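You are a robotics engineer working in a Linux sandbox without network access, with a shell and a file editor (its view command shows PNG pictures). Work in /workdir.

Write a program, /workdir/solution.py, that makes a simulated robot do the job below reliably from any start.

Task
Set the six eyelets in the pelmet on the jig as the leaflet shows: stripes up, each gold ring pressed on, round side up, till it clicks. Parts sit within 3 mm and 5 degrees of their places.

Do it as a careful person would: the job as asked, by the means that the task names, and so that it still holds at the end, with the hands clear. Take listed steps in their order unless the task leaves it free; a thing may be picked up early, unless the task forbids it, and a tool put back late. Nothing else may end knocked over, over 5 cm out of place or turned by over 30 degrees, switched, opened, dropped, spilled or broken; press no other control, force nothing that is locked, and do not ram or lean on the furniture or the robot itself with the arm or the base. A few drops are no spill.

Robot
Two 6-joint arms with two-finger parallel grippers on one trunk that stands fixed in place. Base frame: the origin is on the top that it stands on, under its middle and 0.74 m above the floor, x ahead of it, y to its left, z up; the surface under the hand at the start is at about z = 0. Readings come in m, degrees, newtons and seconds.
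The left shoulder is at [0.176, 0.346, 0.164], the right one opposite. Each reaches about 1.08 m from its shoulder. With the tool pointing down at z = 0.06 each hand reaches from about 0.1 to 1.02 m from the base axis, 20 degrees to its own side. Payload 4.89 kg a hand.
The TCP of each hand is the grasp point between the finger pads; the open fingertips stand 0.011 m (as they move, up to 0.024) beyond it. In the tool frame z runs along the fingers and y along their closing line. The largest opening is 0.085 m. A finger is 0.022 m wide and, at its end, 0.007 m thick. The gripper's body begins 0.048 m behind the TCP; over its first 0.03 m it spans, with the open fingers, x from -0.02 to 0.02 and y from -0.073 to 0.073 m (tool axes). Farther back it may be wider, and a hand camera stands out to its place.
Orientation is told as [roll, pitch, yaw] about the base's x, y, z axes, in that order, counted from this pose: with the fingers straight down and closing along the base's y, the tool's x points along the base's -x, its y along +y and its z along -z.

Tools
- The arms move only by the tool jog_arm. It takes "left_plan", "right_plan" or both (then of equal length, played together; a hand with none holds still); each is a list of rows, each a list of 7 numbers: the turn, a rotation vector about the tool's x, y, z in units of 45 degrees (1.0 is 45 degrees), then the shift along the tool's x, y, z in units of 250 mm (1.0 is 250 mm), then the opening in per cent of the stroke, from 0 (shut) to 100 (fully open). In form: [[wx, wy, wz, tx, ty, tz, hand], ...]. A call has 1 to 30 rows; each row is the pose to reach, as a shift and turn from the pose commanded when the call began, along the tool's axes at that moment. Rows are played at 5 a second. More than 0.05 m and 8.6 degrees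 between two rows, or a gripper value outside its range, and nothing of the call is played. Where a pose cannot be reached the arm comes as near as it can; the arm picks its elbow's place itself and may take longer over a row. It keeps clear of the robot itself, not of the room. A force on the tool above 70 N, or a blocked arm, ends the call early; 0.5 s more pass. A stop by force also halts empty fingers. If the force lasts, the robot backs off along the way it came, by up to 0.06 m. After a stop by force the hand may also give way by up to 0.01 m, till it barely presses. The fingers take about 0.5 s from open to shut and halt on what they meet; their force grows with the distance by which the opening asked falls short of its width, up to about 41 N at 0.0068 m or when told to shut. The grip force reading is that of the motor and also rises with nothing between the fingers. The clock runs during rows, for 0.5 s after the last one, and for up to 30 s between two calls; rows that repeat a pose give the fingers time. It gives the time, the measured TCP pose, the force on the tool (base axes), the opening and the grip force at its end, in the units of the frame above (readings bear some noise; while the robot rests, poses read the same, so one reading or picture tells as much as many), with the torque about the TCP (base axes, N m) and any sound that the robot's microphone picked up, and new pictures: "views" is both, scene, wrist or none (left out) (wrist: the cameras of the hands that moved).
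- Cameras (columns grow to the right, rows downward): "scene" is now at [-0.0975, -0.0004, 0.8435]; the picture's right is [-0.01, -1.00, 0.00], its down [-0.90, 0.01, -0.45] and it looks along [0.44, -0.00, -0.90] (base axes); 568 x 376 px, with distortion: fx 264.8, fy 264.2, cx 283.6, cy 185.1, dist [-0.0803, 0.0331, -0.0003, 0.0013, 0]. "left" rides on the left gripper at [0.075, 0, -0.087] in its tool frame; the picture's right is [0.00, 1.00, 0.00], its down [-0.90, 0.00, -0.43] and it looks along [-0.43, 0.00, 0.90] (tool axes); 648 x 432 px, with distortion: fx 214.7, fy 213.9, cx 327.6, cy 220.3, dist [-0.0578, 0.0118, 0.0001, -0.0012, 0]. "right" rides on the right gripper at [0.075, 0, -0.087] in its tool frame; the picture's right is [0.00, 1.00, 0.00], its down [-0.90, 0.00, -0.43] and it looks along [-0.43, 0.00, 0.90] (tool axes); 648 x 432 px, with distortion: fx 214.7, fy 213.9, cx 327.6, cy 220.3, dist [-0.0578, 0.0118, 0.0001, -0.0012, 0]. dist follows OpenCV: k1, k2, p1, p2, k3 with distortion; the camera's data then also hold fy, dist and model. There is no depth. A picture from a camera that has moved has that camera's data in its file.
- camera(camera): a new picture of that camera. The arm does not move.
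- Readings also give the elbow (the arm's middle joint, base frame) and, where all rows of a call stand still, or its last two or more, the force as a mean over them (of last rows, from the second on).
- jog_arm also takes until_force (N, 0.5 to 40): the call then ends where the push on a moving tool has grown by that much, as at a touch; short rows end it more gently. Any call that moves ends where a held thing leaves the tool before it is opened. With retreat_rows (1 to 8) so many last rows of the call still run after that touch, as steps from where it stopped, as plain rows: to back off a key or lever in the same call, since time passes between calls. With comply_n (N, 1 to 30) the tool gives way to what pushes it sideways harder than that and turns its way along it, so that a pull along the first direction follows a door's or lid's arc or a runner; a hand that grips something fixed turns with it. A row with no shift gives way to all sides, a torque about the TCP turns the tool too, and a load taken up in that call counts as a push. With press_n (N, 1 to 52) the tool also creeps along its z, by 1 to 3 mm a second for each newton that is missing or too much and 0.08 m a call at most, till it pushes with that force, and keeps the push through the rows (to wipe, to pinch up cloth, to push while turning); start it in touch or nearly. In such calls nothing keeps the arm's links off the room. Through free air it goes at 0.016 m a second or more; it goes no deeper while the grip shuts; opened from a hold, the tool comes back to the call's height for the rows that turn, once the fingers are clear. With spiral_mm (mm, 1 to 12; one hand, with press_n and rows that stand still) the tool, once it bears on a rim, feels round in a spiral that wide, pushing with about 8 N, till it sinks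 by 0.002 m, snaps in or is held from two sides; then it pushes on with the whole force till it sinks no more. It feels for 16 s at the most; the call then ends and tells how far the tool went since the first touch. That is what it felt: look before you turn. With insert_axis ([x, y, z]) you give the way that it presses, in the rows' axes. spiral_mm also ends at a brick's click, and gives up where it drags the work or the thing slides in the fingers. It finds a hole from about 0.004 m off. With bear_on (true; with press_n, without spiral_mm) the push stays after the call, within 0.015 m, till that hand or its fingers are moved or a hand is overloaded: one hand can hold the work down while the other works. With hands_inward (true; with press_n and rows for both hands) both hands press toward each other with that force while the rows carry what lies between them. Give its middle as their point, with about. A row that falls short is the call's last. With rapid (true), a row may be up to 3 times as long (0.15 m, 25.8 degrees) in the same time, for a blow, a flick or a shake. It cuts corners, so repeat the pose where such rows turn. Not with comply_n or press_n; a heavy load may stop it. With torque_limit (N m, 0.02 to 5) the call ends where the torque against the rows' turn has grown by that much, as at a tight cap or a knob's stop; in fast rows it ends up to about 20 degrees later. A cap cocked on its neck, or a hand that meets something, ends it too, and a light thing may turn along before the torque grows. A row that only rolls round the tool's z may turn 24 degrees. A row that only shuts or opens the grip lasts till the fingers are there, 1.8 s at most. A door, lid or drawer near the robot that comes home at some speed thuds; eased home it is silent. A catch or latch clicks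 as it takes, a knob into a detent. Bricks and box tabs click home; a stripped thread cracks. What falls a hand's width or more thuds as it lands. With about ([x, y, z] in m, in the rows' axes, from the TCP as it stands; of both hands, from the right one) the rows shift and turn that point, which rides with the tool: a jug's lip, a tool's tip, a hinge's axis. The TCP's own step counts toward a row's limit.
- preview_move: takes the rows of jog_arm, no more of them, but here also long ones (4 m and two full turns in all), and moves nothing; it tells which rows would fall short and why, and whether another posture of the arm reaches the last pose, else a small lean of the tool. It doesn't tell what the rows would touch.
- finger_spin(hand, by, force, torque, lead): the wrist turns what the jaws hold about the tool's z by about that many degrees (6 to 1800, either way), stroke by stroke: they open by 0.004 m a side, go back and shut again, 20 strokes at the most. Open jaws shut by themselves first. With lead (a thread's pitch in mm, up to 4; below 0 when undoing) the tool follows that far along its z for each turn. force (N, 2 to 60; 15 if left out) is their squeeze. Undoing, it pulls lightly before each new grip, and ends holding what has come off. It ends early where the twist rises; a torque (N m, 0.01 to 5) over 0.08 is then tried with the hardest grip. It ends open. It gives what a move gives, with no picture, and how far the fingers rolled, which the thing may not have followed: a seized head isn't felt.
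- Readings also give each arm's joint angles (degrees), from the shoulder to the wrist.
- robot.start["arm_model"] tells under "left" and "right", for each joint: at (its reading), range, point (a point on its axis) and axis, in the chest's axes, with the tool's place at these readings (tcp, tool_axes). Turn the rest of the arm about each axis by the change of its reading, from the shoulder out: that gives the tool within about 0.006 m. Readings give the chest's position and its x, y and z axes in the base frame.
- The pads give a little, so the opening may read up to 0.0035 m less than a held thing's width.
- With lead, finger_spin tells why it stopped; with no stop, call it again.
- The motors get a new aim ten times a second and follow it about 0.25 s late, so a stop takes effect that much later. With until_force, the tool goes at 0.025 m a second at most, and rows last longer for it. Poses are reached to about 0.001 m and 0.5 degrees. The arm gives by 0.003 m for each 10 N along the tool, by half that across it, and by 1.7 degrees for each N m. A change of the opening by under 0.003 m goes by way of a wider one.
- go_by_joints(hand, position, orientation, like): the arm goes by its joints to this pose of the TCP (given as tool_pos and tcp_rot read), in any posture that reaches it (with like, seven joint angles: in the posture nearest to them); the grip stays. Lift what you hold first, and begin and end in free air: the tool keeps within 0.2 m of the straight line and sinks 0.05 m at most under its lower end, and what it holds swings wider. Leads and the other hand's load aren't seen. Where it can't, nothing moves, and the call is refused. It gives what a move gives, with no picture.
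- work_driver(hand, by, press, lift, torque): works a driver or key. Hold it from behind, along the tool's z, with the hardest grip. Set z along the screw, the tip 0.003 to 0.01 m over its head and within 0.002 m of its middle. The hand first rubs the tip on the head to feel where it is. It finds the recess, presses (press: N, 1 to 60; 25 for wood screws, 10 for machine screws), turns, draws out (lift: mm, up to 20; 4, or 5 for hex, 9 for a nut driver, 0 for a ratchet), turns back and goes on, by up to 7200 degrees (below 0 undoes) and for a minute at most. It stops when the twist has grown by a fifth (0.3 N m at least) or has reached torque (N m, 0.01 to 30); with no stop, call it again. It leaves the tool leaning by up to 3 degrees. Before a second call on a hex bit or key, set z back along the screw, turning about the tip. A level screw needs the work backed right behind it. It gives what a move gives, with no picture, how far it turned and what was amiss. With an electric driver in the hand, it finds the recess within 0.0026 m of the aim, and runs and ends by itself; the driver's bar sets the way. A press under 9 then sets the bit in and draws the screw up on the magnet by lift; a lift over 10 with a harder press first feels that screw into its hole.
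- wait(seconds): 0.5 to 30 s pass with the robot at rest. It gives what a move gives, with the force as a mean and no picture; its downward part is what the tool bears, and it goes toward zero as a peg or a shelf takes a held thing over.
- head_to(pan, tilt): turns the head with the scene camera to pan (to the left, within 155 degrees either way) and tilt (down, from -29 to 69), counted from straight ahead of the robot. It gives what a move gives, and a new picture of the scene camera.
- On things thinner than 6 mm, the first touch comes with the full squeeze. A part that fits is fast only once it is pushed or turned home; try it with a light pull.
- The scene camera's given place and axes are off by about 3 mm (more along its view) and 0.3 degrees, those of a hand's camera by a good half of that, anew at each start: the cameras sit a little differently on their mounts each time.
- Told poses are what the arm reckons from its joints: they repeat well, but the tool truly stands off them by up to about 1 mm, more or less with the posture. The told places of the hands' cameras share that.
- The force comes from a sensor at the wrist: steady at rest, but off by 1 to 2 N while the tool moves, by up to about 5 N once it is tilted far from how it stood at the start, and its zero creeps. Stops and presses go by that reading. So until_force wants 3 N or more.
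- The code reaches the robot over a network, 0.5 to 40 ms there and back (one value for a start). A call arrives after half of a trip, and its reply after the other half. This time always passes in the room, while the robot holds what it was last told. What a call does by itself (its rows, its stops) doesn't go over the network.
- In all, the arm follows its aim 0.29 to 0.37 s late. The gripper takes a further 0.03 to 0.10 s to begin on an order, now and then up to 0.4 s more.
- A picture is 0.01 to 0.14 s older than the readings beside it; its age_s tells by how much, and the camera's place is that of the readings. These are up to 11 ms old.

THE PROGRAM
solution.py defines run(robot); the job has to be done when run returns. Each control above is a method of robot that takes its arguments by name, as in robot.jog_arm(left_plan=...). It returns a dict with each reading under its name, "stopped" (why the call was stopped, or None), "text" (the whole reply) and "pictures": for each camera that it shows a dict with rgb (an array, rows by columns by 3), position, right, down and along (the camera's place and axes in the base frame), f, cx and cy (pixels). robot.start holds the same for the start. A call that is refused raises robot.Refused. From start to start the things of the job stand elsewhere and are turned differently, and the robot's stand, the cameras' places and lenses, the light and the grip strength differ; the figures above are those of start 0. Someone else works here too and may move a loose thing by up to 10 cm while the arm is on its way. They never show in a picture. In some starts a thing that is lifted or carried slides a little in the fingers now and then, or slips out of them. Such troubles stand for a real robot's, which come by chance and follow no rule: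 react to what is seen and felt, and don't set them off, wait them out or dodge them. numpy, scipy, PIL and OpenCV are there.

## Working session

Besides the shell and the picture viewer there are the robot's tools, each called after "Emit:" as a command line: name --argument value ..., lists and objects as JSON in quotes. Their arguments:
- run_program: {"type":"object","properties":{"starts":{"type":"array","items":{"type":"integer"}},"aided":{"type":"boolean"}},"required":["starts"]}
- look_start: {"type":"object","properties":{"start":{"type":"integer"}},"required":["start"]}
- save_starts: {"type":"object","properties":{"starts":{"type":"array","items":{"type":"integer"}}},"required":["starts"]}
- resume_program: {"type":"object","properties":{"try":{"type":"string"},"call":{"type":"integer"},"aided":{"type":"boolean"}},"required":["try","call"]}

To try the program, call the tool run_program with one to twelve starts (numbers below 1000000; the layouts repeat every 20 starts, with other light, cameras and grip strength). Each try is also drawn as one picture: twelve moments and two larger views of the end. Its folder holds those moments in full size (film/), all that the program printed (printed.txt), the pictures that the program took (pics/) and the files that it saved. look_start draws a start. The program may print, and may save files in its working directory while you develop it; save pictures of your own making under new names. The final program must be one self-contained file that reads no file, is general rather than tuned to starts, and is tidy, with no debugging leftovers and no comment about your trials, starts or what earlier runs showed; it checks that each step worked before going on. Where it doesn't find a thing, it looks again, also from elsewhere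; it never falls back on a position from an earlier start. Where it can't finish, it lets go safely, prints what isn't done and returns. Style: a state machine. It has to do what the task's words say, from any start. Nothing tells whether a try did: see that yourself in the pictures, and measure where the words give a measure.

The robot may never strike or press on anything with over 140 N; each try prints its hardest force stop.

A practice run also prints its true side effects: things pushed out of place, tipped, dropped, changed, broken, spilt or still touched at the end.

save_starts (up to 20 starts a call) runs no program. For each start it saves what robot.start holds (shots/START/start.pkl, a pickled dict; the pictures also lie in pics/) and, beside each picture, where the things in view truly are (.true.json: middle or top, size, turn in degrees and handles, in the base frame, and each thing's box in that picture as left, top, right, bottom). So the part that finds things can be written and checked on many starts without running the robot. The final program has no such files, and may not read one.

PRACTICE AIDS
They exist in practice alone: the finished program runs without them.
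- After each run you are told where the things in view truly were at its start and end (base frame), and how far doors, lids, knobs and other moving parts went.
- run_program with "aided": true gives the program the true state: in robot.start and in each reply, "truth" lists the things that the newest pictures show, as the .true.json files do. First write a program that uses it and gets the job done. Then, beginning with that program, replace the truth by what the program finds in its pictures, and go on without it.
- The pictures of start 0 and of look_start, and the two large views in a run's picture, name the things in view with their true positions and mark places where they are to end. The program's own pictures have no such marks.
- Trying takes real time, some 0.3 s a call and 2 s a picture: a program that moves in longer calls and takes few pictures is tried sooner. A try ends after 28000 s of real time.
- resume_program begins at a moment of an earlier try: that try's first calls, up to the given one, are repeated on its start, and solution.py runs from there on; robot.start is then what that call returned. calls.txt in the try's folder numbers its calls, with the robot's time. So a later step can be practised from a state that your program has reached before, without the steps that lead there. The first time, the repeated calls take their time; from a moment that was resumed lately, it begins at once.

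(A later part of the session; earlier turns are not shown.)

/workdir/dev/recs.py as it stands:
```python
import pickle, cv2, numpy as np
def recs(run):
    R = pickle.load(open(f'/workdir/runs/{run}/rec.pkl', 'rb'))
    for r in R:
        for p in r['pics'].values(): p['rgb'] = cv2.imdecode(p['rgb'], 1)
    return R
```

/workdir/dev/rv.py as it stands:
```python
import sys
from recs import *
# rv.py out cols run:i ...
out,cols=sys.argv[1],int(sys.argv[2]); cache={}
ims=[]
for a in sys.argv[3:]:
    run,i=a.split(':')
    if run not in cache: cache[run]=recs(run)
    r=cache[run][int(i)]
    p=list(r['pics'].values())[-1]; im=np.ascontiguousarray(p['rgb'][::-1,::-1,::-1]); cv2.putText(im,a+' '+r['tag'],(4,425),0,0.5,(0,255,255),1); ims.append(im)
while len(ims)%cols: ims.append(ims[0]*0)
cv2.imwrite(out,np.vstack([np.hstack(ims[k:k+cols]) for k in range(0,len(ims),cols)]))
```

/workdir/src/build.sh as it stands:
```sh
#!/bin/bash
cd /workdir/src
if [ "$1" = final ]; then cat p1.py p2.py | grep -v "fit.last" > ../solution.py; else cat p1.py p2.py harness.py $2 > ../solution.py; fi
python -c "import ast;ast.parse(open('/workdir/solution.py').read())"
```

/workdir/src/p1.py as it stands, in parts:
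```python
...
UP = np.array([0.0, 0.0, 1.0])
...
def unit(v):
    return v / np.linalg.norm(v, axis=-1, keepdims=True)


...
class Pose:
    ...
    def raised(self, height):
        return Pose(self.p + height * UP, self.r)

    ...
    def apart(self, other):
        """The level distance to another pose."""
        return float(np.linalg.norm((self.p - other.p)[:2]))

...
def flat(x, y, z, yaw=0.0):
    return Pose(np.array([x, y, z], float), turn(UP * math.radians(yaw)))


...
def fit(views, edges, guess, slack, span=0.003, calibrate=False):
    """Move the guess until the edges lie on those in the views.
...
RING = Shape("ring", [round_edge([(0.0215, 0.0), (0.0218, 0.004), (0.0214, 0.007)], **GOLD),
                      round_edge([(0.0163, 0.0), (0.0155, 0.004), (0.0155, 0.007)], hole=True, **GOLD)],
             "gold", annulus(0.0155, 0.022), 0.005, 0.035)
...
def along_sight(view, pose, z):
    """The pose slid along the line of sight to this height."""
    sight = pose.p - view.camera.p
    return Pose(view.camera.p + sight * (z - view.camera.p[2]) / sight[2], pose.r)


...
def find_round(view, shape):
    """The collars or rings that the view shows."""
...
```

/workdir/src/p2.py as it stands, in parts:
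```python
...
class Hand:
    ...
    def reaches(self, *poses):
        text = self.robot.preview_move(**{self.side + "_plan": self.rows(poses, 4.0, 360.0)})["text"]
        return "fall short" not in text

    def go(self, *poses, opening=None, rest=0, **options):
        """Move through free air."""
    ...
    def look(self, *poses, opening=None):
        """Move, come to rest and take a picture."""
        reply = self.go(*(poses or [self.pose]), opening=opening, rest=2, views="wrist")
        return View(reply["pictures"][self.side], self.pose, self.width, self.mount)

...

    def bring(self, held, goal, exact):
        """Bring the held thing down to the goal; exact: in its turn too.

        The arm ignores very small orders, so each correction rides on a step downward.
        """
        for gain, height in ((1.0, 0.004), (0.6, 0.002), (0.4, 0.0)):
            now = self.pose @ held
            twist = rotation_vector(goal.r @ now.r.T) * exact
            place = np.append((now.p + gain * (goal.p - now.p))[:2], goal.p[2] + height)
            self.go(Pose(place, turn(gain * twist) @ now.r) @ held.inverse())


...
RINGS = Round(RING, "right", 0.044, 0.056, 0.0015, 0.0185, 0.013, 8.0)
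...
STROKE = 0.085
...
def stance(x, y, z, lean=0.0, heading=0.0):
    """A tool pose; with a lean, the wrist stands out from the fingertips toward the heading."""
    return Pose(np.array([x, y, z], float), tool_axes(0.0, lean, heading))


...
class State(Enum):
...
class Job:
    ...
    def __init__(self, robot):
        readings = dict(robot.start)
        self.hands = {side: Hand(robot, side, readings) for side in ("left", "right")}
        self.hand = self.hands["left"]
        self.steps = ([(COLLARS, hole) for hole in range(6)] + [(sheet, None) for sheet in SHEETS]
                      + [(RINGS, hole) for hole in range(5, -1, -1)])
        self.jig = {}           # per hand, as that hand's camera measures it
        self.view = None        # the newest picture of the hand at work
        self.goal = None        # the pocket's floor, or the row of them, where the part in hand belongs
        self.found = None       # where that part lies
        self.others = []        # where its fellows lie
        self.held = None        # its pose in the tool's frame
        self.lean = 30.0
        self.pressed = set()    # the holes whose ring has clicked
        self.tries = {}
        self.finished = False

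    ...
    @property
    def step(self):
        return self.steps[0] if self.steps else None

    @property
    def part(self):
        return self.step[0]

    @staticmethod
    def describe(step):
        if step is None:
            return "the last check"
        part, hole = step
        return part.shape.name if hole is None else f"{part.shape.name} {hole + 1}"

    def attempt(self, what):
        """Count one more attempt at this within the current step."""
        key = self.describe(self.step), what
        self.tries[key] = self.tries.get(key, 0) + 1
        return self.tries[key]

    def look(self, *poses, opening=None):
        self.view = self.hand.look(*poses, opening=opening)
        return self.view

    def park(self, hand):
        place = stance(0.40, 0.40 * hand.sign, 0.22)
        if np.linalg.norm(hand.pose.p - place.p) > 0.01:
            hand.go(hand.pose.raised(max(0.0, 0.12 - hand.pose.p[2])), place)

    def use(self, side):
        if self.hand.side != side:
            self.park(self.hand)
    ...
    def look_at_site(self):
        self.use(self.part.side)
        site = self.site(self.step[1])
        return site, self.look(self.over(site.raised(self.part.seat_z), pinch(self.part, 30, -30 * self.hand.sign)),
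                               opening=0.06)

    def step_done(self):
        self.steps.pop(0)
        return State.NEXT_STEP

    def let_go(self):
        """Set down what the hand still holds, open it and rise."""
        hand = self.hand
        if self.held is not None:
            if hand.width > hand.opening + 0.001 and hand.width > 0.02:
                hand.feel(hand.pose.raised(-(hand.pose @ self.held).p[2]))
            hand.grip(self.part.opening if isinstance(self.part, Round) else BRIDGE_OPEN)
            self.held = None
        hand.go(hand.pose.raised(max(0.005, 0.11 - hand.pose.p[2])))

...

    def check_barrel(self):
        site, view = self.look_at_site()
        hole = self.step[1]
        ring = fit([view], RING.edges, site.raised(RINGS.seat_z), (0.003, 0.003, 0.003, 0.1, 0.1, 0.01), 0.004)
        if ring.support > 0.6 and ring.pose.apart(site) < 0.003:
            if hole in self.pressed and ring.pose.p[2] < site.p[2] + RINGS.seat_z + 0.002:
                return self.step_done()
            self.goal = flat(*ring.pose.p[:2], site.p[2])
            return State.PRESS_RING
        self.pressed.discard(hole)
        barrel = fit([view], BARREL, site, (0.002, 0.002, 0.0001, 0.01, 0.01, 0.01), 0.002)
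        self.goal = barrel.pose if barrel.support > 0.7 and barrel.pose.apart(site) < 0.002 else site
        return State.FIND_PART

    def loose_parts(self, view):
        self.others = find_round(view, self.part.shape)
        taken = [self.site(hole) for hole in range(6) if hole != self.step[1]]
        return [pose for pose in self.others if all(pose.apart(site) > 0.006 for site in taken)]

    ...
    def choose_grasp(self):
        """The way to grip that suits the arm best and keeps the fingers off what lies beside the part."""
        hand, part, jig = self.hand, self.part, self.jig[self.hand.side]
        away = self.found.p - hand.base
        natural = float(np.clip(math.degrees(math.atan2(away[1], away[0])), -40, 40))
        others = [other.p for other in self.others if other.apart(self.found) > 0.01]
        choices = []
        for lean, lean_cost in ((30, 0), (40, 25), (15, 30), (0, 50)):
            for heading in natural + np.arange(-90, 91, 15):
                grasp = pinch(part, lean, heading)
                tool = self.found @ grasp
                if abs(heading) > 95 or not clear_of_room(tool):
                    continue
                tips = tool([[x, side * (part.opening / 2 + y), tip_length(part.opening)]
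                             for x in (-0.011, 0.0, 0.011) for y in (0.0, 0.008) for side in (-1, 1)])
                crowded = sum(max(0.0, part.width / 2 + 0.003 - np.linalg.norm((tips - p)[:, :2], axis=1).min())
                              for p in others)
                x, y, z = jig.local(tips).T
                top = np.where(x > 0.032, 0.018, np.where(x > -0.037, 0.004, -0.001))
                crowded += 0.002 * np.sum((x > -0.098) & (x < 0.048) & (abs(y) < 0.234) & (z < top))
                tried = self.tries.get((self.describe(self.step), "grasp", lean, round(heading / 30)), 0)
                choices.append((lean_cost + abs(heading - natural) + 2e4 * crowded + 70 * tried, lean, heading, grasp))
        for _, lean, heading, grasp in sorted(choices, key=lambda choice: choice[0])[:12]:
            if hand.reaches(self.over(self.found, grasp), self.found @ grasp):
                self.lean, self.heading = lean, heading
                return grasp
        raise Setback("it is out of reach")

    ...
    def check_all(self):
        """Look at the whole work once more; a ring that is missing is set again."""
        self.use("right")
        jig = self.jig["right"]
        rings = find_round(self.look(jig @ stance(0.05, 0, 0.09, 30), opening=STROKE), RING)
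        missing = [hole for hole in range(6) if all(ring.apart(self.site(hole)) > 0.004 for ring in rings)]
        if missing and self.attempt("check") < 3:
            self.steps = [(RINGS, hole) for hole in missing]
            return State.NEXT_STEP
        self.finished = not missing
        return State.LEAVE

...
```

```bash
cd /workdir/src && python - <<'E'
s=open('p2.py').read()
def rep(a,b):
    global s
    assert s.count(a)==1,(a,s.count(a)); s=s.replace(a,b)
rep('''    def bring(self, held''','''    def withdraw(self):
        """Rise clear of the bench: straight up, or else away from the arm's own base."""
        pose = self.pose
        rise = max(0.005, 0.11 - pose.p[2])
        outward = unit((pose.p - self.base) * [1, 1, 0])
        ways = [(pose.raised(min(rise, first)), Pose(pose.p + rise * UP + shift * outward, pose.r))
                for first, shift in ((0.02, 0.0), (0.02, 0.06), (0.005, 0.06), (0.0, 0.1))]
        self.go(*next((way for way in ways if self.reaches(*way)), ways[-1]))

    def bring(self, held''')
rep('''        hand.go(hand.pose.raised(max(0.005, 0.11 - hand.pose.p[2])))''','''        hand.withdraw()''')
rep('''        taken = [self.site(hole) for hole in range(6) if hole != self.step[1]]
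        return [pose for pose in self.others if all(pose.apart(site) > 0.006 for site in taken)]''',
'''        taken = [self.site(hole).raised(self.part.seat_z) for hole in range(6) if hole != self.step[1]]
        return [pose for pose in self.others
                if all(along_sight(view, pose, site.p[2]).apart(site) > 0.009 for site in taken)]''')
rep('''        rings = find_round(self.look(jig @ stance(0.05, 0, 0.09, 30), opening=STROKE), RING)
        missing = [hole for hole in range(6) if all(ring.apart(self.site(hole)) > 0.004 for ring in rings)]
''','''        view = self.look(jig @ stance(0.05, 0, 0.09, 30), opening=STROKE)
        missing = [hole for hole in range(6) if not self.ring_on(view, self.site(hole))]
''')
rep('''    def check_barrel(self):
        site, view = self.look_at_site()
        hole = self.step[1]
        ring = fit([view], RING.edges, site.raised(RINGS.seat_z), (0.003, 0.003, 0.003, 0.1, 0.1, 0.01), 0.004)
        if ring.support > 0.6 and ring.pose.apart(site) < 0.003:
            if hole in self.pressed and ring.pose.p[2] < site.p[2] + RINGS.seat_z + 0.002:
                return self.step_done()
            self.goal = flat(*ring.pose.p[:2], site.p[2])
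            return State.PRESS_RING
''','''    @staticmethod
    def ring_on(view, site):
        """The ring that lies round this barrel, if there is one."""
        seat = site.raised(RINGS.seat_z)
        ring = fit([view], RING.edges, seat, (0.003, 0.003, 0.002, 0.1, 0.1, 0.01), 0.004)
        return ring.pose if ring.support > 0.6 and along_sight(view, ring.pose, seat.p[2]).apart(site) < 0.003 else None

    def check_barrel(self):
        site, view = self.look_at_site()
        hole = self.step[1]
        ring = self.ring_on(view, site)
        if ring:
            if hole in self.pressed:
                return self.step_done()
            self.goal = flat(*ring.p[:2], site.p[2])
            return State.PRESS_RING
''')
rep('''(30, 0), (40, 25), (15, 30), (0, 50)''','''(30, 0), (40, 25), (15, 30), (0, 50), (50, 60)''')
rep('''        self.lean = 30.0
''','''        self.lean, self.heading = 30.0, 0.0
''')
open('p2.py','w').write(s)
E
./build.sh dev; cat > ../dev/sm.py <<'E'
# summary of runs: sm.py prefix
import sys,glob,re
for d in sorted(glob.glob(f'/workdir/runs/{sys.argv[1]}*'),key=lambda d:int(d.split('start')[-1])):
    print(d.split('/')[-1], ' | '.join(open(d+'/printed.txt').read().strip().split('\n'))[:700])
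E
```

```text
(no output)
```

Emit:
run_program --starts '[9,11,12,13,14,15,16,17,18,19]' --aided true

```text
start 9: the program ran to its end; ended at 364 s after 230 calls; force stops 0; side effects: none; picture: runs/016_start9/film.png
truly, at the start (base frame, m): buckram strip middle [0.397, 0.252, 0.025], turned -88.0 degrees; striped pelmet middle [0.396, -0.217, 0.026], turned -89.0 degrees; eyelet collar middle [0.197, 0.379, 0.014], turned -89.0 degrees; eyelet ring middle [0.2, -0.29, 0.009], turned -90.0 degrees; eyelet ring middle [0.2, -0.363, 0.009], turned -90.0 degrees; eyelet ring middle [0.201, -0.436, 0.009], turned -90.0 degrees; eyelet ring middle [0.272, -0.289, 0.009], turned -90.0 degrees; eyelet ring middle [0.272, -0.362, 0.009], turned -90.0 degrees; eyelet ring middle [0.273, -0.435, 0.009], turned -90.0 degrees; leaflet middle [0.605, -0.039, 0.133], turned -90.0 degrees; pelmet rest middle [0.396, -0.217, 0.012], turned -89.0 degrees; eyelet setting jig middle [0.245, 0.01, 0.019], turned -90.0 degrees; buckram rest middle [0.397, 0.252, 0.012], turned -88.0 degrees; front ring tray middle [0.236, -0.362, 0.005], turned -90.0 degrees
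truly, at the end (base frame, m): buckram strip middle [0.27, 0.01, 0.029], turned -90.0 degrees; striped pelmet middle [0.243, 0.01, 0.031], turned -90.0 degrees; eyelet collar middle [0.27, 0.186, 0.029], turned -133.0 degrees; eyelet collar middle [0.271, 0.045, 0.029], turned -103.0 degrees; eyelet collar middle [0.271, -0.095, 0.029], turned -78.0 degrees; eyelet collar middle [0.27, 0.115, 0.029], turned -129.0 degrees; eyelet collar middle [0.271, -0.024, 0.029], turned -107.0 degrees; eyelet collar middle [0.27, -0.165, 0.029], turned -91.0 degrees; eyelet ring middle [0.27, 0.115, 0.037], turned -99.0 degrees; eyelet ring middle [0.271, -0.024, 0.037], turned -82.0 degrees; eyelet ring middle [0.27, -0.165, 0.037], turned -54.0 degrees; eyelet ring middle [0.27, 0.186, 0.037], turned -91.0 degrees; eyelet ring middle [0.271, -0.095, 0.037], turned -56.0 degrees; buckram rest middle [0.397, 0.252, 0.012], turned -88.0 degrees; back ring tray middle [0.233, 0.38, 0.005], turned -89.0 degrees; front ring tray middle [0.236, -0.363, 0.005], turned -90.0 degrees
END t 363.5 calls 230 finished True {}

start 11: the program ran to its end; ended at 381 s after 226 calls; force stops 0; side effects: none; picture: runs/016_start11/film.png
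truly, at the start (base frame, m): buckram strip middle [0.404, 0.249, 0.025], turned -90.0 degrees; striped pelmet middle [0.394, -0.238, 0.026], turned -89.0 degrees; eyelet collar middle [0.223, 0.451, 0.014], turned -92.0 degrees; eyelet collar middle [0.221, 0.379, 0.014], turned -92.0 degrees; eyelet collar middle [0.219, 0.306, 0.014], turned -92.0 degrees; eyelet collar middle [0.295, 0.449, 0.014], turned -92.0 degrees; eyelet collar middle [0.293, 0.376, 0.014], turned -92.0 degrees; eyelet collar middle [0.291, 0.303, 0.014], turned -92.0 degrees; eyelet ring middle [0.207, -0.3, 0.009], turned -95.0 degrees; eyelet ring middle [0.2, -0.373, 0.009], turned -95.0 degrees; eyelet ring middle [0.194, -0.446, 0.009], turned -95.0 degrees; eyelet ring middle [0.278, -0.307, 0.009], turned -95.0 degrees; eyelet ring middle [0.272, -0.379, 0.009], turned -95.0 degrees; eyelet ring middle [0.266, -0.452, 0.009], turned -95.0 degrees; leaflet middle [0.605, 0.051, 0.133], turned -95.0 degrees; pelmet rest middle [0.395, -0.238, 0.012], turned -89.0 degrees
truly, at the end (base frame, m): buckram strip middle [0.271, 0.01, 0.029], turned -90.0 degrees; striped pelmet middle [0.243, 0.01, 0.031], turned -90.0 degrees; eyelet collar middle [0.271, 0.185, 0.029], turned -133.0 degrees; eyelet collar middle [0.27, 0.045, 0.029], turned -105.0 degrees; eyelet collar middle [0.27, -0.094, 0.029], turned -86.0 degrees; eyelet collar middle [0.27, 0.115, 0.029], turned -131.0 degrees; eyelet collar middle [0.27, -0.026, 0.029], turned -111.0 degrees; eyelet collar middle [0.27, -0.165, 0.029], turned -95.0 degrees; eyelet ring middle [0.271, 0.185, 0.037], turned -104.0 degrees; eyelet ring middle [0.27, 0.045, 0.037], turned -84.0 degrees; eyelet ring middle [0.27, -0.165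, 0.037], turned -52.0 degrees; eyelet ring middle [0.27, 0.115, 0.037], turned -93.0 degrees; eyelet ring middle [0.27, -0.026, 0.037], turned -79.0 degrees; eyelet ring middle [0.27, -0.094, 0.037], turned -55.0 degrees; back ring tray middle [0.257, 0.377, 0.005], turned -92.0 degrees; buckram rest middle [0.404, 0.249, 0.012], turned -90.0 degrees
Not done: the last check
END t 380.9 calls 226 finished False {('the last check', 'check'): 3}

start 12: the program ran to its end; ended at 386 s after 252 calls; force stops 0; side effects: none; picture: runs/016_start12/film.png
truly, at the start (base frame, m): buckram strip middle [0.405, 0.248, 0.025], turned -89.0 degrees; striped pelmet middle [0.41, -0.242, 0.026], turned -92.0 degrees; eyelet collar middle [0.278, 0.459, 0.014], turned -85.0 degrees; eyelet collar middle [0.284, 0.387, 0.014], turned -85.0 degrees; eyelet collar middle [0.291, 0.314, 0.014], turned -85.0 degrees; eyelet ring middle [0.202, -0.295, 0.009], turned -84.0 degrees; eyelet ring middle [0.209, -0.367, 0.009], turned -84.0 degrees; eyelet ring middle [0.216, -0.44, 0.009], turned -84.0 degrees; eyelet ring middle [0.273, -0.288, 0.009], turned -84.0 degrees; eyelet ring middle [0.28, -0.36, 0.009], turned -84.0 degrees; eyelet ring middle [0.287, -0.433, 0.009], turned -84.0 degrees; leaflet middle [0.61, 0.016, 0.133], turned -93.0 degrees; buckram rest middle [0.405, 0.248, 0.012], turned -89.0 degrees; pelmet rest middle [0.41, -0.242, 0.012], turned -92.0 degrees; eyelet setting jig middle [0.245, 0.01, 0.019], turned -90.0 degrees; back ring tray middle [0.249, 0.383, 0.005], turned -85.0 degrees
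truly, at the end (base frame, m): buckram strip middle [0.271, 0.011, 0.029], turned -90.0 degrees; striped pelmet middle [0.243, 0.01, 0.031], turned -90.0 degrees; eyelet collar middle [0.27, 0.116, 0.029], turned -128.0 degrees; eyelet collar middle [0.271, -0.024, 0.029], turned -102.0 degrees; eyelet collar middle [0.271, -0.165, 0.029], turned -78.0 degrees; eyelet collar middle [0.271, 0.185, 0.029], turned -125.0 degrees; eyelet collar middle [0.27, 0.045, 0.029], turned -87.0 degrees; eyelet collar middle [0.27, -0.095, 0.029], turned -89.0 degrees; eyelet ring middle [0.27, 0.116, 0.037], turned -94.0 degrees; eyelet ring middle [0.271, -0.024, 0.037], turned -73.0 degrees; eyelet ring middle [0.271, -0.165, 0.037], turned -48.0 degrees; eyelet ring middle [0.271, 0.185, 0.037], turned -86.0 degrees; eyelet ring middle [0.27, 0.045, 0.037], turned -70.0 degrees; eyelet ring middle [0.27, -0.095, 0.037], turned -51.0 degrees; buckram rest middle [0.405, 0.248, 0.012], turned -89.0 degrees; back ring tray middle [0.249, 0.383, 0.005], turned -85.0 degrees
call 73 collar 4: the fingers did not close on it
END t 385.5 calls 252 finished True {('collar 4', 'fetch'): 2}

start 13: the program ran to its end; ended at 364 s after 226 calls; force stops 0; side effects: none; picture: runs/016_start13/film.png
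truly, at the start (base frame, m): buckram strip middle [0.402, 0.284, 0.025], turned -93.0 degrees; striped pelmet middle [0.396, -0.222, 0.026], turned -89.0 degrees; eyelet collar middle [0.204, 0.394, 0.014], turned -86.0 degrees; eyelet collar middle [0.208, 0.321, 0.014], turned -86.0 degrees; eyelet collar middle [0.271, 0.471, 0.014], turned -86.0 degrees; eyelet collar middle [0.276, 0.398, 0.014], turned -86.0 degrees; eyelet ring middle [0.212, -0.287, 0.009], turned -92.0 degrees; eyelet ring middle [0.209, -0.36, 0.009], turned -92.0 degrees; eyelet ring middle [0.206, -0.433, 0.009], turned -92.0 degrees; eyelet ring middle [0.284, -0.29, 0.009], turned -92.0 degrees; eyelet ring middle [0.281, -0.363, 0.009], turned -92.0 degrees; eyelet ring middle [0.278, -0.436, 0.009], turned -92.0 degrees; leaflet middle [0.593, -0.059, 0.133], turned -87.0 degrees; pelmet rest middle [0.397, -0.222, 0.012], turned -89.0 degrees; buckram rest middle [0.402, 0.284, 0.012], turned -93.0 degrees
truly, at the end (base frame, m): buckram strip middle [0.271, 0.01, 0.029], turned -90.0 degrees; striped pelmet middle [0.243, 0.01, 0.031], turned -90.0 degrees; eyelet collar middle [0.271, 0.186, 0.029], turned -134.0 degrees; eyelet collar middle [0.27, 0.045, 0.029], turned -106.0 degrees; eyelet collar middle [0.27, -0.165, 0.029], turned -82.0 degrees; eyelet collar middle [0.27, 0.116, 0.029], turned -131.0 degrees; eyelet collar middle [0.27, -0.026, 0.029], turned -109.0 degrees; eyelet collar middle [0.271, -0.095, 0.029], turned -93.0 degrees; eyelet ring middle [0.27, 0.116, 0.037], turned -103.0 degrees; eyelet ring middle [0.27, -0.026, 0.037], turned -84.0 degrees; eyelet ring middle [0.27, -0.165, 0.037], turned -57.0 degrees; eyelet ring middle [0.271, 0.186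, 0.037], turned -92.0 degrees; eyelet ring middle [0.271, -0.095, 0.037], turned -57.0 degrees; buckram rest middle [0.402, 0.284, 0.012], turned -93.0 degrees; front ring tray middle [0.245, -0.362, 0.005], turned -92.0 degrees; back ring tray middle [0.24, 0.396, 0.005], turned -86.0 degrees
END t 363.8 calls 226 finished True {}

start 14: the program ran to its end; ended at 364 s after 230 calls; force stops 0; side effects: none; picture: runs/016_start14/film.png
truly, at the start (base frame, m): buckram strip middle [0.41, 0.235, 0.025], turned -90.0 degrees; striped pelmet middle [0.414, -0.306, 0.026], turned -85.0 degrees; eyelet collar middle [0.23, 0.472, 0.014], turned -96.0 degrees; eyelet collar middle [0.222, 0.399, 0.014], turned -96.0 degrees; eyelet collar middle [0.215, 0.327, 0.014], turned -96.0 degrees; eyelet collar middle [0.301, 0.465, 0.014], turned -96.0 degrees; eyelet collar middle [0.294, 0.392, 0.014], turned -96.0 degrees; eyelet collar middle [0.287, 0.32, 0.014], turned -96.0 degrees; eyelet ring middle [0.217, -0.297, 0.009], turned -98.0 degrees; eyelet ring middle [0.206, -0.369, 0.009], turned -98.0 degrees; eyelet ring middle [0.196, -0.442, 0.009], turned -98.0 degrees; eyelet ring middle [0.288, -0.308, 0.009], turned -98.0 degrees; eyelet ring middle [0.278, -0.38, 0.009], turned -98.0 degrees; eyelet ring middle [0.267, -0.452, 0.009], turned -98.0 degrees; leaflet middle [0.617, -0.036, 0.133], turned -90.0 degrees; back ring tray middle [0.258, 0.396, 0.005], turned -96.0 degrees
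truly, at the end (base frame, m): buckram strip middle [0.271, 0.01, 0.029], turned -90.0 degrees; striped pelmet middle [0.243, 0.01, 0.031], turned -90.0 degrees; eyelet collar middle [0.27, 0.185, 0.029], turned -142.0 degrees; eyelet collar middle [0.27, 0.045, 0.029], turned -118.0 degrees; eyelet collar middle [0.271, -0.095, 0.029], turned -103.0 degrees; eyelet collar middle [0.271, 0.115, 0.029], turned -136.0 degrees; eyelet collar middle [0.271, -0.026, 0.029], turned -119.0 degrees; eyelet collar middle [0.269, -0.165, 0.029], turned -103.0 degrees; eyelet ring middle [0.27, 0.185, 0.037], turned -106.0 degrees; eyelet ring middle [0.27, 0.045, 0.037], turned -87.0 degrees; eyelet ring middle [0.271, -0.095, 0.037], turned -59.0 degrees; eyelet ring middle [0.271, 0.115, 0.037], turned -95.0 degrees; eyelet ring middle [0.271, -0.026, 0.037], turned -78.0 degrees; eyelet ring middle [0.269, -0.165, 0.037], turned -60.0 degrees; pelmet rest middle [0.415, -0.306, 0.012], turned -85.0 degrees; back ring tray middle [0.258, 0.396, 0.005], turned -96.0 degrees
END t 363.9 calls 230 finished True {}

start 15: the program ran to its end; ended at 408 s after 257 calls; force stops 0; side effects: none; picture: runs/016_start15/film.png
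truly, at the start (base frame, m): buckram strip middle [0.392, 0.256, 0.025], turned -90.0 degrees; striped pelmet middle [0.402, -0.27, 0.026], turned -90.0 degrees; eyelet collar middle [0.195, 0.45, 0.014], turned -85.0 degrees; eyelet collar middle [0.201, 0.377, 0.014], turned -85.0 degrees; eyelet collar middle [0.207, 0.305, 0.014], turned -85.0 degrees; eyelet collar middle [0.267, 0.456, 0.014], turned -85.0 degrees; eyelet collar middle [0.273, 0.383, 0.014], turned -85.0 degrees; eyelet collar middle [0.279, 0.31, 0.014], turned -85.0 degrees; eyelet ring middle [0.212, -0.282, 0.009], turned -91.0 degrees; eyelet ring middle [0.211, -0.355, 0.009], turned -91.0 degrees; eyelet ring middle [0.21, -0.428, 0.009], turned -91.0 degrees; eyelet ring middle [0.284, -0.283, 0.009], turned -91.0 degrees; eyelet ring middle [0.283, -0.356, 0.009], turned -91.0 degrees; eyelet ring middle [0.282, -0.429, 0.009], turned -91.0 degrees; leaflet middle [0.597, 0.054, 0.133], turned -94.0 degrees; eyelet setting jig middle [0.245, 0.01, 0.019], turned -90.0 degrees
truly, at the end (base frame, m): buckram strip middle [0.271, 0.01, 0.029], turned -90.0 degrees; striped pelmet middle [0.243, 0.011, 0.031], turned -90.0 degrees; eyelet collar middle [0.27, 0.186, 0.029], turned -129.0 degrees; eyelet collar middle [0.271, 0.045, 0.029], turned -99.0 degrees; eyelet collar middle [0.27, -0.165, 0.029], turned -76.0 degrees; eyelet collar middle [0.271, 0.115, 0.029], turned -126.0 degrees; eyelet collar middle [0.271, -0.025, 0.029], turned -105.0 degrees; eyelet collar middle [0.271, -0.095, 0.029], turned -88.0 degrees; eyelet ring middle [0.271, 0.115, 0.037], turned -101.0 degrees; eyelet ring middle [0.271, -0.025, 0.037], turned -84.0 degrees; eyelet ring middle [0.27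, -0.165, 0.037], turned -58.0 degrees; eyelet ring middle [0.27, 0.186, 0.037], turned -92.0 degrees; eyelet ring middle [0.271, -0.095, 0.037], turned -86.0 degrees; pelmet rest middle [0.403, -0.27, 0.012], turned -90.0 degrees; buckram rest middle [0.392, 0.256, 0.012], turned -90.0 degrees; front ring tray middle [0.247, -0.356, 0.005], turned -91.0 degrees
call 218 ring 2: the fingers did not close on it
Not done: the last check
END t 408.4 calls 257 finished False {('ring 2', 'fetch'): 2, ('the last check', 'check'): 3}

start 16: the program ran to its end; ended at 378 s after 224 calls; force stops 0; side effects: none; picture: runs/016_start16/film.png
truly, at the start (base frame, m): buckram strip middle [0.401, 0.263, 0.025], turned -91.0 degrees; striped pelmet middle [0.415, -0.221, 0.026], turned -89.0 degrees; eyelet collar middle [0.214, 0.456, 0.014], turned -90.0 degrees; eyelet collar middle [0.214, 0.383, 0.014], turned -90.0 degrees; eyelet collar middle [0.214, 0.31, 0.014], turned -90.0 degrees; eyelet collar middle [0.286, 0.456, 0.014], turned -90.0 degrees; eyelet collar middle [0.286, 0.383, 0.014], turned -90.0 degrees; eyelet collar middle [0.286, 0.31, 0.014], turned -90.0 degrees; eyelet ring middle [0.217, -0.285, 0.009], turned -93.0 degrees; eyelet ring middle [0.214, -0.358, 0.009], turned -93.0 degrees; eyelet ring middle [0.211, -0.431, 0.009], turned -93.0 degrees; eyelet ring middle [0.289, -0.288, 0.009], turned -93.0 degrees; eyelet ring middle [0.286, -0.361, 0.009], turned -93.0 degrees; eyelet ring middle [0.283, -0.434, 0.009], turned -93.0 degrees; back ring tray middle [0.25, 0.383, 0.005], turned -90.0 degrees; pelmet rest middle [0.415, -0.221, 0.012], turned -89.0 degrees
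truly, at the end (base frame, m): buckram strip middle [0.271, 0.01, 0.029], turned -90.0 degrees; striped pelmet middle [0.243, 0.01, 0.031], turned -90.0 degrees; eyelet collar middle [0.271, 0.185, 0.029], turned -134.0 degrees; eyelet collar middle [0.27, 0.045, 0.029], turned -106.0 degrees; eyelet collar middle [0.271, -0.095, 0.029], turned -84.0 degrees; eyelet collar middle [0.27, 0.116, 0.029], turned -131.0 degrees; eyelet collar middle [0.271, -0.024, 0.029], turned -110.0 degrees; eyelet collar middle [0.271, -0.165, 0.029], turned -94.0 degrees; eyelet ring middle [0.271, 0.185, 0.037], turned -103.0 degrees; eyelet ring middle [0.271, -0.024, 0.037], turned -84.0 degrees; eyelet ring middle [0.271, -0.165, 0.037], turned -59.0 degrees; eyelet ring middle [0.27, 0.116, 0.037], turned -93.0 degrees; eyelet ring middle [0.27, 0.045, 0.037], turned -78.0 degrees; eyelet ring middle [0.271, -0.095, 0.037], turned -59.0 degrees; buckram rest middle [0.401, 0.263, 0.012], turned -91.0 degrees; back ring tray middle [0.25, 0.383, 0.005], turned -90.0 degrees
END t 377.5 calls 224 finished True {}

start 17: the program ran to its end; ended at 392 s after 246 calls; force stops 0; side effects: none; picture: runs/016_start17/film.png
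truly, at the start (base frame, m): buckram strip middle [0.424, 0.262, 0.025], turned -93.0 degrees; striped pelmet middle [0.412, -0.247, 0.026], turned -89.0 degrees; eyelet collar middle [0.223, 0.465, 0.014], turned -89.0 degrees; eyelet collar middle [0.225, 0.392, 0.014], turned -89.0 degrees; eyelet collar middle [0.227, 0.319, 0.014], turned -89.0 degrees; eyelet collar middle [0.295, 0.466, 0.014], turned -89.0 degrees; eyelet collar middle [0.297, 0.393, 0.014], turned -89.0 degrees; eyelet collar middle [0.299, 0.32, 0.014], turned -89.0 degrees; eyelet ring middle [0.209, -0.281, 0.009], turned -88.0 degrees; eyelet ring middle [0.211, -0.354, 0.009], turned -88.0 degrees; eyelet ring middle [0.214, -0.427, 0.009], turned -88.0 degrees; eyelet ring middle [0.281, -0.279, 0.009], turned -88.0 degrees; eyelet ring middle [0.283, -0.352, 0.009], turned -88.0 degrees; eyelet ring middle [0.285, -0.425, 0.009], turned -88.0 degrees; leaflet middle [0.606, 0.054, 0.133], turned -90.0 degrees; pelmet rest middle [0.413, -0.247, 0.012], turned -89.0 degrees
truly, at the end (base frame, m): buckram strip middle [0.271, 0.01, 0.029], turned -90.0 degrees; striped pelmet middle [0.243, 0.01, 0.031], turned -90.0 degrees; eyelet collar middle [0.27, -0.026, 0.029], turned -134.0 degrees; eyelet collar middle [0.27, 0.045, 0.029], turned -98.0 degrees; eyelet collar middle [0.27, -0.165, 0.029], turned -87.0 degrees; eyelet collar middle [0.27, 0.185, 0.029], turned -132.0 degrees; eyelet collar middle [0.271, 0.114, 0.029], turned -112.0 degrees; eyelet collar middle [0.271, -0.095, 0.029], turned -95.0 degrees; eyelet ring middle [0.271, 0.114, 0.037], turned -98.0 degrees; eyelet ring middle [0.27, -0.026, 0.037], turned -82.0 degrees; eyelet ring middle [0.27, -0.165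, 0.037], turned -56.0 degrees; eyelet ring middle [0.27, 0.185, 0.037], turned -91.0 degrees; eyelet ring middle [0.27, 0.045, 0.037], turned -76.0 degrees; eyelet ring middle [0.271, -0.095, 0.037], turned -57.0 degrees; buckram rest middle [0.424, 0.262, 0.012], turned -93.0 degrees; back ring tray middle [0.261, 0.393, 0.005], turned -89.0 degrees
call 66 collar 4: the left hand was stopped: stopped in row 12 (left hand): the held thing left the tool; the commanded pose is now the measured one
END t 392.2 calls 246 finished True {('collar 4', 'fetch'): 2}

start 18: the program ran to its end; ended at 369 s after 226 calls; force stops 0; side effects: none; picture: runs/016_start18/film.png
truly, at the start (base frame, m): buckram strip middle [0.419, 0.289, 0.025], turned -85.0 degrees; striped pelmet middle [0.42, -0.235, 0.026], turned -91.0 degrees; eyelet collar middle [0.205, 0.448, 0.014], turned -89.0 degrees; eyelet collar middle [0.207, 0.375, 0.014], turned -89.0 degrees; eyelet collar middle [0.208, 0.302, 0.014], turned -89.0 degrees; eyelet collar middle [0.277, 0.449, 0.014], turned -89.0 degrees; eyelet collar middle [0.279, 0.376, 0.014], turned -89.0 degrees; eyelet collar middle [0.28, 0.303, 0.014], turned -89.0 degrees; eyelet ring middle [0.211, -0.288, 0.009], turned -87.0 degrees; eyelet ring middle [0.215, -0.361, 0.009], turned -87.0 degrees; eyelet ring middle [0.219, -0.434, 0.009], turned -87.0 degrees; eyelet ring middle [0.282, -0.284, 0.009], turned -87.0 degrees; eyelet ring middle [0.287, -0.357, 0.009], turned -87.0 degrees; eyelet ring middle [0.291, -0.43, 0.009], turned -87.0 degrees; leaflet middle [0.613, 0.032, 0.133], turned -89.0 degrees; pelmet rest middle [0.42, -0.235, 0.012], turned -91.0 degrees
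truly, at the end (base frame, m): buckram strip middle [0.271, 0.01, 0.029], turned -90.0 degrees; striped pelmet middle [0.243, 0.01, 0.031], turned -90.0 degrees; eyelet collar middle [0.27, 0.186, 0.029], turned -131.0 degrees; eyelet collar middle [0.271, 0.046, 0.029], turned -102.0 degrees; eyelet collar middle [0.271, -0.095, 0.029], turned -80.0 degrees; eyelet collar middle [0.27, 0.115, 0.029], turned -127.0 degrees; eyelet collar middle [0.27, -0.025, 0.029], turned -107.0 degrees; eyelet collar middle [0.271, -0.165, 0.029], turned -90.0 degrees; eyelet ring middle [0.27, 0.115, 0.037], turned -97.0 degrees; eyelet ring middle [0.27, -0.025, 0.037], turned -78.0 degrees; eyelet ring middle [0.271, -0.165, 0.037], turned -52.0 degrees; eyelet ring middle [0.27, 0.186, 0.037], turned -88.0 degrees; eyelet ring middle [0.271, 0.046, 0.037], turned -72.0 degrees; eyelet ring middle [0.271, -0.095, 0.037], turned -54.0 degrees; buckram rest middle [0.419, 0.289, 0.012], turned -85.0 degrees; front ring tray middle [0.251, -0.359, 0.005], turned -87.0 degrees
END t 369.2 calls 226 finished True {}

start 19: the program ran to its end; ended at 308 s after 199 calls; force stops 0; side effects: none; picture: runs/016_start19/film.png
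truly, at the start (base frame, m): buckram strip middle [0.403, 0.284, 0.025], turned -88.0 degrees; striped pelmet middle [0.408, -0.242, 0.026], turned -89.0 degrees; eyelet collar middle [0.214, 0.456, 0.014], turned -90.0 degrees; eyelet collar middle [0.214, 0.383, 0.014], turned -90.0 degrees; eyelet collar middle [0.214, 0.31, 0.014], turned -90.0 degrees; eyelet collar middle [0.286, 0.456, 0.014], turned -90.0 degrees; eyelet collar middle [0.286, 0.383, 0.014], turned -90.0 degrees; eyelet collar middle [0.286, 0.31, 0.014], turned -90.0 degrees; eyelet ring middle [0.202, -0.301, 0.009], turned -86.0 degrees; eyelet ring middle [0.206, -0.374, 0.009], turned -86.0 degrees; eyelet ring middle [0.211, -0.447, 0.009], turned -86.0 degrees; eyelet ring middle [0.273, -0.297, 0.009], turned -86.0 degrees; eyelet ring middle [0.278, -0.37, 0.009], turned -86.0 degrees; eyelet ring middle [0.283, -0.442, 0.009], turned -86.0 degrees; buckram rest middle [0.403, 0.284, 0.012], turned -88.0 degrees; leaflet middle [0.616, 0.05, 0.133], turned -91.0 degrees
truly, at the end (base frame, m): buckram strip middle [0.393, 0.267, 0.025], turned -88.0 degrees; striped pelmet middle [0.408, -0.242, 0.026], turned -89.0 degrees; eyelet collar middle [0.27, 0.185, 0.029], turned -106.0 degrees; eyelet collar middle [0.27, 0.045, 0.029], turned -106.0 degrees; eyelet collar middle [0.27, -0.095, 0.029], turned -83.0 degrees; eyelet collar middle [0.27, 0.115, 0.029], turned -132.0 degrees; eyelet collar middle [0.27, -0.024, 0.029], turned -110.0 degrees; eyelet collar middle [0.27, -0.165, 0.029], turned -94.0 degrees; eyelet ring middle [0.202, -0.301, 0.009], turned -86.0 degrees; eyelet ring middle [0.206, -0.374, 0.009], turned -86.0 degrees; eyelet ring middle [0.211, -0.447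, 0.009], turned -86.0 degrees; eyelet ring middle [0.273, -0.297, 0.009], turned -86.0 degrees; eyelet ring middle [0.278, -0.37, 0.009], turned -86.0 degrees; eyelet ring middle [0.283, -0.442, 0.009], turned -86.0 degrees; buckram rest middle [0.403, 0.284, 0.012], turned -88.0 degrees; back ring tray middle [0.25, 0.383, 0.005], turned -90.0 degrees
call 110 strip: the left hand was stopped: stopped in row 8 (left hand): the held thing left the tool; the commanded pose is now the measured one
call 122 strip: the left hand was stopped: stopped in row 3 (left hand): the held thing left the tool; the commanded pose is now the measured one
call 133 strip: the fingers did not close on it
call 145 strip: the left hand was stopped: stopped in row 3 (left hand): the held thing left the tool; the commanded pose is now the measured one
call 157 strip: the left hand was stopped: stopped in row 3 (left hand): the held thing left the tool; the commanded pose is now the measured one
call 169 strip: the left hand was stopped: stopped in row 3 (left hand): the held thing left the tool; the commanded pose is now the measured one
call 181 strip: the left hand was stopped: stopped in row 3 (left hand): the held thing left the tool; the commanded pose is now the measured one
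call 192 strip: the fingers did not close on it
Not done: strip, pelmet, ring 6, ring 5, ring 4, ring 3, ring 2, ring 1
END t 308.4 calls 199 finished False {('strip', 'fetch'): 9, ('strip', 'setback'): 8}
```

```bash
cd /workdir && cat > dev/lg.sh <<'E'
#!/bin/bash
# lg.sh run from to
awk -v a=$2 -v b=$3 '{ if ($1+0>0) n=$1+0; if (n>=a && n<=b) print }' /workdir/runs/$1/log.txt | sed "s/jog_ //; s/{'views': 'wrist'}//; s/{}//; s/'until_force'/uf/; s/; the commanded pose is now the measured one//; s/, /,/g" | cut -c1-230
E
chmod +x dev/lg.sh; dev/lg.sh 016_start19 103 135; cd dev; python - <<'E'
from recs import *
for i,r in enumerate(recs('016_start19')):
    if 'strip' in r['tag'] and i<62: print(i,r['n'],r['tag'],[(t['centre'],t['yaw'],t['tilt']) for t in r['truth'] if t['name']=='buckram strip'])
E
```

```text
103 t177.2 find_sheet:strip  l [0.3903,0.2497,0.1501] [0.0,0.1,-0.2] w0.0544 F[-0.5,0.0,0.1]  PIC42
104 t179.4 pick_sheet:strip  l [0.402,0.2839,0.0842] [0.0,-0.3,2.2] w0.0544 F[0.1,-0.1,0.5]  PIC43
105 t180.7 pick_sheet:strip  l [0.4022,0.2828,0.059] [0.4,0.1,1.7] w0.0544 F[-0.4,0.2,1.0] 
106 t181.5 pick_sheet:strip  l [0.403,0.2832,0.058] [-0.4,0.0,1.7] w0.0544 F[-0.3,0.1,0.4] 
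107 t182.3 pick_sheet:strip  l [0.4025,0.2824,0.0549] [-0.3,0.0,1.7] w0.0544 F[-0.2,0.0,0.4] 
108 t183.8 pick_sheet:strip {uf: 4.0} l [0.4024,0.2826,0.0441] [-0.4,0.1,1.7] w0.0544 F[-0.3,-0.1,0.8] 
109 t185.0 pick_sheet:strip  l [0.4023,0.2824,0.0441] [0.0,-0.3,1.7] w0.0381 F[-0.3,-0.3,0.5] 
110 t187.1 lay_sheet:strip  l [0.3191,0.1106,0.0721] [0.3,0.0,0.8] w0.0354 F[-0.2,0.0,0.0] ['stopped in row 8 (left hand): the held thing left the tool'] PIC44
SETBACK the left hand was stopped: stopped in row 8 (left hand): the held thing left the tool
111 t188.3 recover:strip  l [0.3202,0.1115,0.072] [0.3,0.0,0.8] w0.0544 F[-0.4,-0.3,0.3] 
112 t188.3 recover:strip prev  l [0.3202,0.1115,0.072] [0.3,0.0,0.8] w0.0544 F[-0.4,-0.3,0.3] 
113 t189.4 recover:strip  l [0.3198,0.1118,0.1101] [0.3,0.0,0.8] w0.0544 F[-0.1,-0.1,-0.3] 
114 t191.0 check_sheet:strip  l [0.269,0.0088,0.105] [0.1,-0.2,-0.1] w0.0544 F[0.2,0.2,0.0]  PIC45
115 t193.5 find_sheet:strip  l [0.3903,0.2502,0.149] [-0.3,0.3,-0.2] w0.0544 F[-0.1,-0.3,0.3]  PIC46
116 t195.7 pick_sheet:strip  l [0.3937,0.2624,0.084] [0.3,-0.4,1.9] w0.0544 F[-0.2,0.0,0.1]  PIC47
117 t197.0 pick_sheet:strip  l [0.3934,0.263,0.0601] [-0.1,-0.1,2.0] w0.0544 F[0.3,0.0,0.6] 
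118 t197.8 pick_sheet:strip  l [0.3942,0.2623,0.0577] [-0.1,-0.1,1.9] w0.0544 F[-0.3,0.2,0.1] 
119 t198.6 pick_sheet:strip  l [0.3935,0.263,0.0556] [-0.1,-0.1,1.9] w0.0544 F[-0.2,-0.2,0.5] 
120 t200.1 pick_sheet:strip {uf: 4.0} l [0.3933,0.2628,0.0439] [-0.1,-0.1,1.9] w0.0544 F[-0.1,0.0,0.5] 
121 t201.3 pick_sheet:strip  l [0.3938,0.2637,0.0467] [0.3,-0.1,1.5] w0.0367 F[-1.8,2.2,8.7] 
122 t202.4 lay_sheet:strip  l [0.3908,0.2568,0.0673] [-0.2,0.0,1.5] w0.0354 F[-0.2,-0.1,0.4] ['stopped in row 3 (left hand): the held thing left the tool'] PIC48
SETBACK the left hand was stopped: stopped in row 3 (left hand): the held thing left the tool
123 t203.6 recover:strip  l [0.3912,0.2573,0.0673] [-0.1,-0.1,1.4] w0.0544 F[0.0,-0.4,0.0] 
124 t203.6 recover:strip prev  l [0.3912,0.2573,0.0673] [-0.1,-0.1,1.4] w0.0544 F[0.0,-0.4,0.0] 
125 t204.7 recover:strip  l [0.3905,0.2573,0.1099] [-0.1,-0.1,1.4] w0.0544 F[0.1,-0.3,-0.2] 
126 t207.1 check_sheet:strip  l [0.2704,0.0088,0.1041] [0.1,-0.2,0.1] w0.0544 F[0.1,0.1,0.0]  PIC49
127 t209.6 find_sheet:strip  l [0.3906,0.2502,0.1501] [0.1,-0.2,0.1] w0.0544 F[-0.4,-0.3,0.1]  PIC50
128 t211.7 pick_sheet:strip  l [0.3931,0.2619,0.0836] [-0.2,0.2,1.5] w0.0544 F[-0.5,0.2,0.3]  PIC51
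129 t213.0 pick_sheet:strip  l [0.3935,0.2634,0.0597] [0.2,0.0,1.5] w0.0544 F[-0.3,-0.2,0.5] 
130 t213.9 pick_sheet:strip  l [0.3945,0.2626,0.0577] [0.2,-0.1,2.0] w0.0544 F[-0.6,-0.1,0.2] 
131 t214.7 pick_sheet:strip  l [0.3935,0.2632,0.055] [0.2,-0.1,2.0] w0.0544 F[-0.1,-0.3,0.3] 
132 t216.1 pick_sheet:strip {uf: 4.0} l [0.3938,0.2631,0.0436] [0.2,-0.1,2.0] w0.0544 F[-0.2,0.0,0.3] 
133 t217.4 pick_sheet:strip  l [0.3943,0.264,0.0469] [0.3,-0.2,2.0] w0.0364 F[-1.6,2.6,8.4] 
SETBACK the fingers did not close on it
134 t219.4 recover:strip  l [0.3944,0.264,0.0487] [0.3,-0.1,2.0] w0.0544 F[-0.5,0.1,-0.2] 
135 t219.4 recover:strip prev  l [0.3944,0.264,0.0487] [0.3,-0.1,2.0] w0.0544 F[-0.5,0.1,-0.2] 
41 102 check_sheet:strip [([0.403, 0.284, 0.025], -88.0, 0)]
42 103 find_sheet:strip [([0.403, 0.284, 0.025], -88.0, 0)]
43 104 pick_sheet:strip [([0.403, 0.284, 0.025], -88.0, 0)]
44 110 lay_sheet:strip [([0.394, 0.263, 0.025], -88.0, 0)]
45 114 check_sheet:strip [([0.394, 0.263, 0.025], -88.0, 0)]
46 115 find_sheet:strip [([0.394, 0.263, 0.025], -88.0, 0)]
47 116 pick_sheet:strip [([0.394, 0.263, 0.025], -88.0, 0)]
48 122 lay_sheet:strip [([0.394, 0.264, 0.025], -88.0, 0)]
49 126 check_sheet:strip [([0.394, 0.264, 0.025], -88.0, 0)]
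50 127 find_sheet:strip [([0.394, 0.264, 0.025], -88.0, 0)]
51 128 pick_sheet:strip [([0.394, 0.264, 0.025], -88.0, 0)]
52 137 check_sheet:strip [([0.394, 0.265, 0.025], -88.0, 0)]
53 138 find_sheet:strip [([0.394, 0.265, 0.025], -88.0, 0)]
54 139 pick_sheet:strip [([0.394, 0.265, 0.025], -88.0, 0)]
55 145 lay_sheet:strip [([0.394, 0.265, 0.025], -88.0, 0)]
56 149 check_sheet:strip [([0.394, 0.265, 0.025], -88.0, 0)]
57 150 find_sheet:strip [([0.394, 0.265, 0.025], -88.0, 0)]
58 151 pick_sheet:strip [([0.394, 0.265, 0.025], -88.0, 0)]
59 157 lay_sheet:strip [([0.394, 0.265, 0.025], -88.0, 0)]
60 161 check_sheet:strip [([0.394, 0.265, 0.025], -88.0, 0)]
61 162 find_sheet:strip [([0.394, 0.265, 0.025], -88.0, 0)]
```

```bash
cd /workdir && python dev/rv.py v/a.png 2 016_start19:43 016_start19:44 016_start19:47 016_start19:48
```

```text
(no output)
```

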